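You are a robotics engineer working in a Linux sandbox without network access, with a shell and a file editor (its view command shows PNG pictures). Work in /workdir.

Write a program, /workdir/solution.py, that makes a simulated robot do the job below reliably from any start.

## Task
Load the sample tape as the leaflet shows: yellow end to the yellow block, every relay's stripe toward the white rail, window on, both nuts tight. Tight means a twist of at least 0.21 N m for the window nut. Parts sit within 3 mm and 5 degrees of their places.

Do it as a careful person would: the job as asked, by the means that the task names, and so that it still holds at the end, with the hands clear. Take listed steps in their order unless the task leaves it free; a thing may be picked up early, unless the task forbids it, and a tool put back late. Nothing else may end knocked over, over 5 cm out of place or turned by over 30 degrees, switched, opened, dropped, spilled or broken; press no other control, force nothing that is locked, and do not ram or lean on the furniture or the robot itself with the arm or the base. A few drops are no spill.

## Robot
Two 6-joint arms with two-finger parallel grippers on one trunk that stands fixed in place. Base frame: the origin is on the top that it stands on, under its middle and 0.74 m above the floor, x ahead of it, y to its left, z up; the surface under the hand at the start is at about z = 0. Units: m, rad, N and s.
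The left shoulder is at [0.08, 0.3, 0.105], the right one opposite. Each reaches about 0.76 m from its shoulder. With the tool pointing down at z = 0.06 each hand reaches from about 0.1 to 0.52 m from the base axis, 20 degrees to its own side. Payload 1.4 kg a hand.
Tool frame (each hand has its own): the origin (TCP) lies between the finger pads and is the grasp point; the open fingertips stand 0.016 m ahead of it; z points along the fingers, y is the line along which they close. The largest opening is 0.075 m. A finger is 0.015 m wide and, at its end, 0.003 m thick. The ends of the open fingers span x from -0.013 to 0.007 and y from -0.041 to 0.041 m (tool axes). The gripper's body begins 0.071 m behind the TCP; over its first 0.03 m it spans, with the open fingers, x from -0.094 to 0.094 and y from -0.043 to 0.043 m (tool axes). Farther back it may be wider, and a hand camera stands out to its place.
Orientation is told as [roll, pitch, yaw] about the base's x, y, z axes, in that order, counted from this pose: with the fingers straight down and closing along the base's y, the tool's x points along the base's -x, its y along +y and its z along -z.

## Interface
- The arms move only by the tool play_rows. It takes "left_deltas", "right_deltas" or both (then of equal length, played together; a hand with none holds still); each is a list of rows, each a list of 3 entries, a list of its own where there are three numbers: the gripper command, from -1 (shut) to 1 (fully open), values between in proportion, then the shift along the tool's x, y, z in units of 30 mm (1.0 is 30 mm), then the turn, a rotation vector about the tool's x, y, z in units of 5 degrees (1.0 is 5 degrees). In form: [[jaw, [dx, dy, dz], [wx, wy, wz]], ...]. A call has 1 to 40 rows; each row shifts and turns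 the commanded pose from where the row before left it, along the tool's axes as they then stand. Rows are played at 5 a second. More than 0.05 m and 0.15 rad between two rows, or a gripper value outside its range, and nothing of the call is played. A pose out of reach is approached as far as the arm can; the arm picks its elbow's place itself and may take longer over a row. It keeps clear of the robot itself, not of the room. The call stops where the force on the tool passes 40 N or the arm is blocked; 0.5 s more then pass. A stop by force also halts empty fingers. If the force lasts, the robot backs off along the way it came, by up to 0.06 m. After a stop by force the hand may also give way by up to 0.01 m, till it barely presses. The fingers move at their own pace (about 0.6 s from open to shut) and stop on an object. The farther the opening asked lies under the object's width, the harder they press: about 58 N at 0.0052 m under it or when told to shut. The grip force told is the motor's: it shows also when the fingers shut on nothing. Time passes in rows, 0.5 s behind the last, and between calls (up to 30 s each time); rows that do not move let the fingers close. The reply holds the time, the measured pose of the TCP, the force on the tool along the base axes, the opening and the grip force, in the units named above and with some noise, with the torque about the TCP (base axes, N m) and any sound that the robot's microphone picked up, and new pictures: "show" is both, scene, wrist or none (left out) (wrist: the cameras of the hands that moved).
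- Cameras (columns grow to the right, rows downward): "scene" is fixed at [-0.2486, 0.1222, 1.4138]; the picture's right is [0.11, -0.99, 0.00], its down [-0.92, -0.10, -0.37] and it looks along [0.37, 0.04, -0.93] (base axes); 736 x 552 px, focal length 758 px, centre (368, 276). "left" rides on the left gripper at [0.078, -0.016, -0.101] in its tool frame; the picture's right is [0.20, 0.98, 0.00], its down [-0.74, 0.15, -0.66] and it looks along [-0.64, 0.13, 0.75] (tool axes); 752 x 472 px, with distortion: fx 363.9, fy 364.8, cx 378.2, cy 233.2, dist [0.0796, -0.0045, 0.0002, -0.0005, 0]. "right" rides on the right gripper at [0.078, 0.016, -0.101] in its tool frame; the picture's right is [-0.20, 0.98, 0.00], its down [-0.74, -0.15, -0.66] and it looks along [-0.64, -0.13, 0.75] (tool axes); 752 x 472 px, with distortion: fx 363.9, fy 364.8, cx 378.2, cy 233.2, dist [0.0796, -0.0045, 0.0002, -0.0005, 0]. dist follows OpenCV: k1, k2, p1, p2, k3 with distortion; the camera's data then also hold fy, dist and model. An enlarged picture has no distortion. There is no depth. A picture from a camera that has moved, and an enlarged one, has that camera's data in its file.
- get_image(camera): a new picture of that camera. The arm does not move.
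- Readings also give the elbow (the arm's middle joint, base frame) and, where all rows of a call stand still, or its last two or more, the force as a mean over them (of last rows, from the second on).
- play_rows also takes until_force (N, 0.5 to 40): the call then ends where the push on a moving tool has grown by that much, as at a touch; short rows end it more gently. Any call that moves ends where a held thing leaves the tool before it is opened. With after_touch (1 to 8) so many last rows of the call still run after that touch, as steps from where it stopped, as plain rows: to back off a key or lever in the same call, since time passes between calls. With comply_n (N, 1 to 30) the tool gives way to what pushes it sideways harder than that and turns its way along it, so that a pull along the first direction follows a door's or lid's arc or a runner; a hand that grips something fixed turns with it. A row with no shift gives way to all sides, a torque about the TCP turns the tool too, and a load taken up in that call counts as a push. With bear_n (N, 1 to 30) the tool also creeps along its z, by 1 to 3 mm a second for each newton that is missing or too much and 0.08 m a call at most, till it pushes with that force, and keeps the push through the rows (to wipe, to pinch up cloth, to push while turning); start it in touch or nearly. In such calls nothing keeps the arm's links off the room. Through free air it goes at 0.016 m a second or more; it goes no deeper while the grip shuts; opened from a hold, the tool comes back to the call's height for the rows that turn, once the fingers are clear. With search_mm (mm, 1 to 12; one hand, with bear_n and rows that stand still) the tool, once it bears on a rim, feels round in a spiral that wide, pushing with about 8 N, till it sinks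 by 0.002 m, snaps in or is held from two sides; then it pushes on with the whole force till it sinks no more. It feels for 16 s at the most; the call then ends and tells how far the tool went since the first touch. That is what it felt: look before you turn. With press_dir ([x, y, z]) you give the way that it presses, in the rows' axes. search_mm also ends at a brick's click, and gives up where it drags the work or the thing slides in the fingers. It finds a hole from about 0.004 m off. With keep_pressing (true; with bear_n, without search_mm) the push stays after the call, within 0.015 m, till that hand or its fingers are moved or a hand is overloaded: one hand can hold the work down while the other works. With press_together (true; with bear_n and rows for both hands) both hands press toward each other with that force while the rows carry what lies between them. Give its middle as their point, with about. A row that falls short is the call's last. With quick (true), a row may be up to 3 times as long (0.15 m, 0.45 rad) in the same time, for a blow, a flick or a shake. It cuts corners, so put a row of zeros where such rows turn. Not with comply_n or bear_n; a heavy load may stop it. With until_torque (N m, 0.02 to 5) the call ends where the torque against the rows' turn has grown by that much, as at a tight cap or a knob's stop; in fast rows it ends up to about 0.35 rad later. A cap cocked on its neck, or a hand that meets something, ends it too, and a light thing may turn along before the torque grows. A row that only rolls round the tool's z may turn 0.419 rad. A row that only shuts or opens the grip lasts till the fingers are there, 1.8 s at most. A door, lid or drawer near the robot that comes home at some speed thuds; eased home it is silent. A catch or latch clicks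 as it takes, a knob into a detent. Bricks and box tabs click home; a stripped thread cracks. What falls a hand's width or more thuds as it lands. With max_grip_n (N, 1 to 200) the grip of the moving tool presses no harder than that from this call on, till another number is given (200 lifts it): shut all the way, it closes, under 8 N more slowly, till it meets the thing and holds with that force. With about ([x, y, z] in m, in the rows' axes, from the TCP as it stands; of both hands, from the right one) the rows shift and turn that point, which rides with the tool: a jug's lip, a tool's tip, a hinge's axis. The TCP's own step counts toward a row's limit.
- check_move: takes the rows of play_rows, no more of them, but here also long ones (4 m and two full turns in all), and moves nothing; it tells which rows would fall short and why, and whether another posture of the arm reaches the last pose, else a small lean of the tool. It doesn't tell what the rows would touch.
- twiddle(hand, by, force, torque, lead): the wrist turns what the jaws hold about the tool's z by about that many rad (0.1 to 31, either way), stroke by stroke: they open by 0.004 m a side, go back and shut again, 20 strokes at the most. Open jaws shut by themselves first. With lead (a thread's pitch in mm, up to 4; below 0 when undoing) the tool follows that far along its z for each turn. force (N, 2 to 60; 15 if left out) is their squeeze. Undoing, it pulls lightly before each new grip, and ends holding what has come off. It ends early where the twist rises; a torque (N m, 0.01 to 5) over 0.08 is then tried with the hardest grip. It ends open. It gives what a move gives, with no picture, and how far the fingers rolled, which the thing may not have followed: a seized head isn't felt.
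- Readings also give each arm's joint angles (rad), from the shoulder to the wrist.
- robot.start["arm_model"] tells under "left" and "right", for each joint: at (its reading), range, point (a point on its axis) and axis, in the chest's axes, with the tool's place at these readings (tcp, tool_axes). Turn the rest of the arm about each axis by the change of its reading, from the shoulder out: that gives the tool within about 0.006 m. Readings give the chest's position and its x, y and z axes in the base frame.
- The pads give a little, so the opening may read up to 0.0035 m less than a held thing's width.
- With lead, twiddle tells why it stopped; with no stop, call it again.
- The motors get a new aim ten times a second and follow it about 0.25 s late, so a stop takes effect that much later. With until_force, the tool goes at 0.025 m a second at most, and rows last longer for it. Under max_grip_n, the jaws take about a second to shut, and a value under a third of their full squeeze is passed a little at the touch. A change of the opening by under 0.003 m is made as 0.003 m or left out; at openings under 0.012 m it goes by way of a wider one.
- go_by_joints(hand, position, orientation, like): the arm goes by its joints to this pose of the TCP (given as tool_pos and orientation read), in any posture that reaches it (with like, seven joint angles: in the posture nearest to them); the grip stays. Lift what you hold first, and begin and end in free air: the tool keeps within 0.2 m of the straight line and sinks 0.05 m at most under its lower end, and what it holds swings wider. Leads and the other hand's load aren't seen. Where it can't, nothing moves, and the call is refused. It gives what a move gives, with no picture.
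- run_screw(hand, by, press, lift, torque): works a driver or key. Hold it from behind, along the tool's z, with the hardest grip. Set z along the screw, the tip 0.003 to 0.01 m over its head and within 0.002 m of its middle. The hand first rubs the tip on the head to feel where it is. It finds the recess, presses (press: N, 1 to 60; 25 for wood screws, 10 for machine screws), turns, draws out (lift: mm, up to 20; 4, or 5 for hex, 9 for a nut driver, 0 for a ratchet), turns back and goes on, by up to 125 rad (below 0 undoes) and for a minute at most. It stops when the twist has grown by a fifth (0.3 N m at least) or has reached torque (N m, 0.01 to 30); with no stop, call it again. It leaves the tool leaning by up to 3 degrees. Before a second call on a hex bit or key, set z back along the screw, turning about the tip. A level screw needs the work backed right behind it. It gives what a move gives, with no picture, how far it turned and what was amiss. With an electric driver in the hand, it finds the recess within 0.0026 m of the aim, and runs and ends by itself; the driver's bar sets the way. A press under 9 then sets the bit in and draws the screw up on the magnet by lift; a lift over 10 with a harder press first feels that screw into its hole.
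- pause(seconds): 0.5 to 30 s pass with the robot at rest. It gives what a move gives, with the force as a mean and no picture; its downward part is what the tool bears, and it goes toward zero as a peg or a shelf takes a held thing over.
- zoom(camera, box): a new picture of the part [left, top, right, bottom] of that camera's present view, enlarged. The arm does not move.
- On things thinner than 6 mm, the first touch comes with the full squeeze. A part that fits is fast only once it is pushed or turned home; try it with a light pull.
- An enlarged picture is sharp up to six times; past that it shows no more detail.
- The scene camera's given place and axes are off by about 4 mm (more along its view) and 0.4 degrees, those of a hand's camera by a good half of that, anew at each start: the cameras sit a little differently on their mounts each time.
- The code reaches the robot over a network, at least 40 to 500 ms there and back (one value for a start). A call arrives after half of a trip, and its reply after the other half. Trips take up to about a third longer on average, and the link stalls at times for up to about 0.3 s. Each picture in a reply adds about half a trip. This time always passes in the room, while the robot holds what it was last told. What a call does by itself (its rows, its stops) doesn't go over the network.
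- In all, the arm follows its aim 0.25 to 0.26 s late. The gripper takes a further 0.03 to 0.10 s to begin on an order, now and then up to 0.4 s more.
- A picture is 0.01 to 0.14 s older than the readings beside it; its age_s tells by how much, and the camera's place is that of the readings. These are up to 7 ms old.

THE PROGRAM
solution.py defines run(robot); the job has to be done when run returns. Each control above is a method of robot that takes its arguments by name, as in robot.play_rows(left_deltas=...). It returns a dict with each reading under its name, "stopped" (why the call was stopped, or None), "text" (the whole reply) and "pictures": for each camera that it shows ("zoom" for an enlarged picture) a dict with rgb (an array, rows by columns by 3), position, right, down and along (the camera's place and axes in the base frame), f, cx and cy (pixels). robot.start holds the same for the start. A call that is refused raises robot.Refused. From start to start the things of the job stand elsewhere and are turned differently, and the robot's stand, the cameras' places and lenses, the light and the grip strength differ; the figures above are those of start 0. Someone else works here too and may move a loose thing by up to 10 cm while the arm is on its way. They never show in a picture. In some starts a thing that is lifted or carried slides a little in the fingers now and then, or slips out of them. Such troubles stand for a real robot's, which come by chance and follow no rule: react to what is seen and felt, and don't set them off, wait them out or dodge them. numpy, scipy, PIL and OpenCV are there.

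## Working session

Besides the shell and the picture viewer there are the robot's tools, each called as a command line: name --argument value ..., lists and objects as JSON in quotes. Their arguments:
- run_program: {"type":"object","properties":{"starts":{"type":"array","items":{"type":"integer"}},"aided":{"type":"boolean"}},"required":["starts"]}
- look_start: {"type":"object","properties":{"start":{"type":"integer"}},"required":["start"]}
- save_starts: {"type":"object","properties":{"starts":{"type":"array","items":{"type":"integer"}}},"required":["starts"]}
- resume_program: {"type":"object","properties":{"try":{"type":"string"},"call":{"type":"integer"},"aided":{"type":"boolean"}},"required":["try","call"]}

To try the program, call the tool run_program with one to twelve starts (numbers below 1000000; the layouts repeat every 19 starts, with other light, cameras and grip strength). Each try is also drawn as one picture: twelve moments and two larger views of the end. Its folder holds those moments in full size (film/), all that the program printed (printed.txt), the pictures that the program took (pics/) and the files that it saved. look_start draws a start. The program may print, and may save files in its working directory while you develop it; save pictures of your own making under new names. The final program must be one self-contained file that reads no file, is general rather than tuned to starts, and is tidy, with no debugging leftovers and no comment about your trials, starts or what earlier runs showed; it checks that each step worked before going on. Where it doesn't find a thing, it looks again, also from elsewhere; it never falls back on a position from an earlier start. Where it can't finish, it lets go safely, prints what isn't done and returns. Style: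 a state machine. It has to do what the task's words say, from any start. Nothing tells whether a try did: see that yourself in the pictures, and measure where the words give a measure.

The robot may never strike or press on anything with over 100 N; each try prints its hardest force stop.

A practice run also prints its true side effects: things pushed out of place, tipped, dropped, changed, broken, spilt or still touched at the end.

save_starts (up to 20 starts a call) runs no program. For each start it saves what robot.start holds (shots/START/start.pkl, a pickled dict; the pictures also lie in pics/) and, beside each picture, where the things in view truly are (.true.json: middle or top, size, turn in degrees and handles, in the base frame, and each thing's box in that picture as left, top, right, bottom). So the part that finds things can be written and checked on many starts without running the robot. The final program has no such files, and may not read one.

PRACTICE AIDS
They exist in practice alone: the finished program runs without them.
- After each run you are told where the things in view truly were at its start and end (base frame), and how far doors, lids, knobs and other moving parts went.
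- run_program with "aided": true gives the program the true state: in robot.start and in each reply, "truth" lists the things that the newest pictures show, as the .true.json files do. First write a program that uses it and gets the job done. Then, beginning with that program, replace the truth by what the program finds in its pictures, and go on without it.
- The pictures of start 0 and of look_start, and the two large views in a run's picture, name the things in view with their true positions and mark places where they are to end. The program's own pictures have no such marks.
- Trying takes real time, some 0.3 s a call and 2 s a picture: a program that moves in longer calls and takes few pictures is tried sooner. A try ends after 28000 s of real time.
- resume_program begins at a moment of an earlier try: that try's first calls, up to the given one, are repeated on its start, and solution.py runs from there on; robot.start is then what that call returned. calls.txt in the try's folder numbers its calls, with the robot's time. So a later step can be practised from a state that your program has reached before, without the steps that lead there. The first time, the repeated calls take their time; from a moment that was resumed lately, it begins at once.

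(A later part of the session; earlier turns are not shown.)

```bash
cd /workdir; head -90 runs/005_start5/printed.txt | cut -c1-130; cat > tmp/lg.py <<'E'
import pickle,cv2,numpy as np,glob,sys
sys.path.insert(0,'/workdir/src')
def load(run,decode=True):
    if isinstance(run,int): run=glob.glob(f'/workdir/runs/{run:03d}_*')[0]
    out=[]
    with open(run+'/log.pkl','rb') as f:
        while True:
            try: e=pickle.load(f)
            except Exception: break
            out.append(e)
    return out
def pic(r,c=None):
    p=r['pictures']; p=dict(p[c] if c else list(p.values())[0]); p['rgb']=cv2.imdecode(p['rgb'],1); return p
def tagged(log):
    d={};t=None
    for n,kw,r in log:
        if n=='note': t=kw['what']; d[t]=[]
        elif n in('get_image','zoom') and t: d[t].append(pic(r))
    return d
def sheet(ims,name,cols=2,scale=1):
    ims=[i[:,:,::-1] for i in ims]
    H=max(i.shape[0] for i in ims);W=max(i.shape[1] for i in ims)
    ims=[cv2.copyMakeBorder(i,0,H-i.shape[0],0,W-i.shape[1],0) for i in ims]
    while len(ims)%cols: ims.append(ims[0]*0)
    s=np.vstack([np.hstack(ims[i:i+cols]) for i in range(0,len(ims),cols)])
    if scale!=1: s=cv2.resize(s,None,fx=scale,fy=scale,interpolation=cv2.INTER_AREA)
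    cv2.imwrite('/workdir/tmp/'+name+'.png',s)
E
cd tmp; python3 -c "
from lg import *
d=tagged(load(5))
sheet([d[k][1]['rgb'] for k in ('jig0','jig1','jig2','jig3','jig5','jig6')],'a')
sheet([d[k][1]['rgb'] for k in ('strip0','strip1','strip2','strip3','strip4','strip7')],'b')
sheet([d[k][1]['rgb'] for k in ('small0','small1','small2','small3','small4','small5')],'c')
"
```

```text
jig0 1.5 2 [ 0.      0.0006 -0.0016] [-0.5146  0.6883 -0.1688] [1.9 0.  0.8]
jig1 3.6 4 [0.0006 0.0002 0.0019] [-0.2884  0.6294  0.3453] [ 1.6 -0.9  0.7]
jig2 6.2 7 [-0.0024  0.0013  0.0013] [-0.6859  0.4608 -0.3983] [-1.6  1.2 -1. ]
jig3 10.3 10 [ 0.004  -0.0022 -0.0014] [-0.3995 -0.2886  0.6196] [ 0.5 -1.   1.2]
jig4 16.4 15 [ 0.0033 -0.0005  0.0004] [ 0.3534 -0.2975 -0.7034] [1.2 0.5 1.1]
jig5 20.3 18 [-0.0002 -0.0002 -0.0001] [-0.5444  0.6875  0.6094] [ 1.8 -0.6  0.8]
jig6 24.3 21 [-0.0018 -0.0008 -0.0011] [ 0.6612  0.1122 -0.7014] [-0.7 -1.3 -1. ]
strip0 29.6 25 [-0.003  -0.0032  0.001 ] [-0.0694  0.56    0.2134] [-1.5 -1.3 -1.2]
strip1 31.8 28 [-0.0026 -0.0041  0.0023] [-0.0736  0.7412  0.0995] [-1.6 -1.7  0.2]
strip2 34.1 30 [ 0.0002 -0.0007 -0.0001] [-0.4183  0.9884  0.0561] [1.7 2.5 0.4]
strip3 38.1 34 [ 0.0024 -0.0026  0.0012] [ 0.1188 -0.5778 -0.8659] [-1.2 -1.  -0.9]
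strip4 40.0 36 [ 0.0041 -0.0028  0.0044] [ 0.4526 -0.677   0.1066] [-1.  -2.6 -0.3]
strip5 43.9 39 [-0.0021  0.0007 -0.0011] [0.361  0.1729 0.8907] [-3.1 -2.8 -1.7]
strip6 46.1 41 [-0.0003 -0.0014 -0.0058] [-0.3763  1.0416 -0.119 ] [3.  1.4 1.1]
strip7 48.4 44 [ 0.0058  0.0088 -0.003 ] [ 1.1451 -1.0258 -0.5762] [ 2.3  1.8 -0.2]
small0 53.2 49 [ 0.0008 -0.0013 -0.0025] [0.2263 0.9747 0.3418] [ 1.7  0.5 -0.4]
small1 55.7 52 [ 0.0011 -0.0003 -0.0001] [-0.0013  0.5079  0.2865] [ 1.  -0.3  0.2]
small2 58.3 54 [-0.0013  0.0008  0.0029] [-0.5157 -0.573  -0.0026] [-2.2  0.1  0.2]
small3 62.4 58 [ 0.0007 -0.0023 -0.0027] [-0.2834  0.5745 -0.62  ] [1.2 0.2 1. ]
small4 65.8 61 [-0.0001 -0.0021  0.0026] [ 0.3493 -0.2615 -0.0337] [-1.1 -1.2 -0.1]
small5 68.8 64 [ 0.001  -0.0007 -0.0017] [-0.0962  0.9088  0.1642] [1.1 1.9 0.2]
small6 71.8 67 [0.0025 0.0025 0.001 ] [ 0.2927 -0.6248 -0.2638] [0.6 1.  0.5]
db 0 1.5 [0.3 0.9 0.5] [0.618 0.293 1.662 1.176 1.574 0.604] [-1.6 -0.6 -0.8]
db 0 3.0 [1.5 0.7 0.9] [0.616 0.297 1.656 1.178 1.574 0.604] [-2.  -0.3 -1. ]
db 0 4.5 [3.  1.1 0.5] [0.614 0.302 1.651 1.178 1.574 0.604] [-1.6 -1.3 -1. ]
db 0 6.0 [5.  0.9 0.8] [0.609 0.307 1.642 1.18  1.574 0.604] [-1.5 -0.9 -0.2]
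db 0 7.5 [6.  0.4 1. ] [0.607 0.309 1.641 1.182 1.574 0.604] [-2.6 -1.  -0.2]
db 0 9.0 [6.9 0.6 0.4] [0.606 0.314 1.635 1.183 1.574 0.602] [-1.3 -1.2 -0.5]
db 0 10.5 [9.  0.7 0.6] [0.602 0.319 1.628 1.185 1.574 0.6  ] [-1.7 -1.  -0.5]
db 0 12.0 [10.2  1.1  0. ] [0.602 0.325 1.623 1.185 1.574 0.6  ] [-2.1 -0.1 -0.7]
db 0 10.5 [10.1  1.1  0.1] [0.602 0.323 1.623 1.185 1.574 0.6  ] [-1.2 -0.3 -0.4]
db 0 9.0 [10.1  1.1  0. ] [0.602 0.323 1.625 1.183 1.574 0.6  ] [ 0.6  0.4 -0.5]
db 0 7.5 [9.8 1.3 0.1] [0.602 0.323 1.625 1.183 1.574 0.6  ] [ 0.4 -0.2  0.5]
db 0 6.0 [ 8.7  1.3 -0.2] [0.604 0.323 1.627 1.183 1.574 0.6  ] [ 0.8  0.7 -0.1]
db 0 4.5 [ 7.6  0.7 -1.2] [0.604 0.323 1.632 1.183 1.574 0.6  ] [1.6 0.4 0.4]
db 0 3.0 [ 5.9  0.2 -1.8] [0.606 0.319 1.639 1.183 1.574 0.6  ] [ 0.6 -0.2  0.7]
db 0 1.5 [ 3.7 -1.2 -2.3] [0.607 0.314 1.649 1.183 1.574 0.602] [1.7 0.6 0.3]
db 0 0.0 [ 1.2 -1.8 -2.8] [0.609 0.307 1.66  1.182 1.574 0.606] [1.5 0.2 0.1]
db 0 -1.5 [ 0.4 -1.7 -1.9] [0.611 0.304 1.662 1.182 1.574 0.607] [1.6 0.  0.9]
db 0 -3.0 [-0.4 -1.3 -2. ] [0.613 0.302 1.665 1.182 1.573 0.609] [1.9 0.2 1.4]
db 0 -4.5 [-3.1 -1.7 -2. ] [0.616 0.295 1.674 1.182 1.573 0.613] [0.9 0.2 0.1]
db 0 -6.0 [-4.6 -1.9 -2. ] [0.618 0.29  1.679 1.18  1.573 0.614] [2.  0.7 0.8]
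db 0 -7.5 [-6.4 -2.  -1.7] [0.621 0.284 1.686 1.18  1.573 0.616] [ 1.4 -0.3 -0.3]
db 0 -9.0 [-8.1 -1.  -1.8] [0.627 0.283 1.689 1.178 1.573 0.621] [2.1 0.7 0.3]
db 0 -10.5 [-8.7 -1.4 -1.9] [0.627 0.279 1.695 1.178 1.573 0.623] [ 2.1  1.5 -0.5]
db 0 -12.0 [-10.7  -1.5  -2.6] [0.63  0.272 1.705 1.173 1.573 0.625] [2.1 0.6 0.1]
db 0 -10.5 [-10.7  -1.6  -2.7] [0.63  0.272 1.705 1.173 1.573 0.625] [-0.5  0.7 -0.6]
db 0 -9.0 [-10.4  -2.   -2.6] [0.628 0.272 1.705 1.173 1.573 0.625] [-0.6  0.5 -0.1]
db 0 -7.5 [-9.8 -2.4 -2.6] [0.627 0.274 1.703 1.173 1.573 0.625] [-0.6 -0.4 -0.6]
db 0 -6.0 [-9.7 -2.2 -2.5] [0.627 0.274 1.703 1.173 1.573 0.625] [-0.7 -0.4 -1. ]
db 0 -4.5 [-7.6 -1.3 -0.7] [0.625 0.274 1.695 1.173 1.573 0.625] [-1.  -0.6 -0.7]
db 0 -3.0 [-5.5  0.1  0. ] [0.625 0.281 1.682 1.176 1.574 0.625] [ 0.1  0.6 -0.4]
db 0 -1.5 [-4.9 -0.1  0. ] [0.623 0.283 1.681 1.176 1.574 0.623] [-1.9 -0.8 -1. ]
db 0 0.0 [-2.1  1.   0.1] [0.621 0.291 1.669 1.178 1.574 0.621] [-2.6 -1.5 -0.3]
db 1 1.5 [-0.9  2.   0.5] [0.621 0.295 1.662 1.18  1.574 0.621] [-1.5 -0.9 -0.4]
db 1 3.0 [-1.4  2.5  0.6] [0.623 0.295 1.662 1.18  1.574 0.621] [-1.  -1.2 -0.3]
db 1 4.5 [-0.6  3.5  0.8] [0.625 0.298 1.655 1.182 1.574 0.621] [-1.2 -0.7 -0.7]
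db 1 6.0 [-0.1  4.2  0.3] [0.625 0.304 1.651 1.182 1.574 0.621] [-2.1 -0.3  0.2]
db 1 7.5 [ 0.2  4.9 -0.3] [0.627 0.307 1.648 1.182 1.573 0.625] [-0.9 -0.9 -0.3]
db 1 9.0 [ 0.3  6.4 -0.2] [0.628 0.311 1.646 1.183 1.573 0.628] [-2.6 -2.2 -0.8]
db 1 10.5 [-0.1  7.6  0.2] [0.632 0.311 1.641 1.185 1.573 0.632] [-1.3 -1.6 -0.8]
db 1 12.0 [-0.1  9.4 -0.5] [0.637 0.316 1.637 1.183 1.573 0.635] [-0.9 -1.7 -0.2]
db 1 10.5 [ 0.1  9.2 -0.5] [0.635 0.316 1.637 1.183 1.573 0.635] [-0.5 -0.2 -0.6]
db 1 9.0 [ 0.3  9.  -0.5] [0.635 0.316 1.637 1.183 1.573 0.635] [-0.6  0.1  0.6]
db 1 7.5 [ 1.1  8.  -0.4] [0.632 0.316 1.637 1.183 1.573 0.634] [ 0.6  0.4 -0.3]
db 1 6.0 [ 1.   8.1 -0.5] [0.632 0.316 1.637 1.183 1.573 0.635] [1.1 0.  0.4]
db 1 4.5 [ 1.2  7.7 -0.5] [0.632 0.316 1.639 1.183 1.573 0.632] [2.  1.5 0.3]
db 1 3.0 [ 1.5  6.7 -0.8] [0.628 0.316 1.639 1.183 1.574 0.63 ] [1.5 1.3 0.4]
db 1 1.5 [-0.3  4.7 -2.7] [0.627 0.316 1.649 1.183 1.574 0.627] [1.  0.3 0.8]
db 1 0.0 [ 0.1  2.9 -3.1] [0.621 0.314 1.651 1.183 1.574 0.623] [0.6 1.6 0.6]
db 1 -1.5 [ 0.   0.7 -2.8] [0.616 0.311 1.656 1.183 1.574 0.616] [ 0.5  1.  -0.2]
db 1 -3.0 [ 0.  -1.2 -3. ] [0.613 0.307 1.662 1.183 1.574 0.613] [0.4 1.  0.2]
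db 1 -4.5 [ 0.5 -1.9 -2.3] [0.609 0.305 1.662 1.183 1.574 0.609] [-0.3  0.5  0.6]
db 1 -6.0 [ 0.7 -4.1 -2.5] [0.604 0.302 1.665 1.182 1.574 0.606] [ 1.   1.  -0.1]
db 1 -7.5 [-0.4 -4.9 -2.8] [0.604 0.298 1.672 1.182 1.574 0.604] [0.2 1.8 0. ]
db 1 -9.0 [-0.7 -7.3 -2.4] [0.599 0.293 1.677 1.182 1.574 0.6  ] [2.  1.1 0.4]
db 1 -10.5 [-0.4 -9.1 -2.7] [0.593 0.293 1.681 1.182 1.574 0.595] [ 1.3  2.  -0.4]
db 1 -12.0 [ -0.3 -10.4  -1.8] [0.59  0.286 1.684 1.182 1.574 0.592] [1.1 1.4 0.5]
db 1 -10.5 [ -0.4 -10.2  -1.9] [0.592 0.288 1.682 1.182 1.574 0.592] [0.6 0.7 0.5]
db 1 -9.0 [-0.7 -9.8 -2. ] [0.593 0.288 1.682 1.183 1.574 0.592] [-1.4 -1.1 -0.3]
db 1 -7.5 [-1.1 -9.3 -1.9] [0.595 0.288 1.682 1.183 1.574 0.592] [-1.1 -0.6 -0.5]
db 1 -6.0 [-0.8 -9.1 -1.4] [0.595 0.288 1.681 1.183 1.574 0.593] [-1.6 -1.4 -1.1]
db 1 -4.5 [-0.9 -8.6 -1.4] [0.597 0.288 1.681 1.182 1.574 0.595] [-0.5 -0.2 -1. ]
db 1 -3.0 [-2.  -7.2 -1.4] [0.6   0.288 1.681 1.182 1.574 0.6  ] [-1.2 -0.7 -0.3]
db 1 -1.5 [-0.2 -6.2 -0.2] [0.6   0.288 1.674 1.183 1.574 0.6  ] [-0.8 -0.5 -1.1]
db 1 0.0 [-0.3 -3.5  0.3] [0.607 0.291 1.669 1.183 1.574 0.606] [-1.9 -0.4 -1.1]
db 2 1.5 [ 0.  -3.1  1. ] [0.607 0.291 1.665 1.185 1.574 0.606] [-1.5 -0.6  0.2]
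db 2 3.0 [ 1.1 -2.4  3. ] [0.607 0.291 1.656 1.19  1.574 0.606] [-0.4 -0.4 -0.4]
db 2 4.5 [ 0.8 -2.6  3.7] [0.607 0.291 1.653 1.194 1.574 0.606] [ 0.4 -0.6 -0.4]
db 2 6.0 [ 0.  -2.8  4.4] [0.607 0.291 1.651 1.199 1.574 0.606] [-1.3  0.1 -0.9]
```

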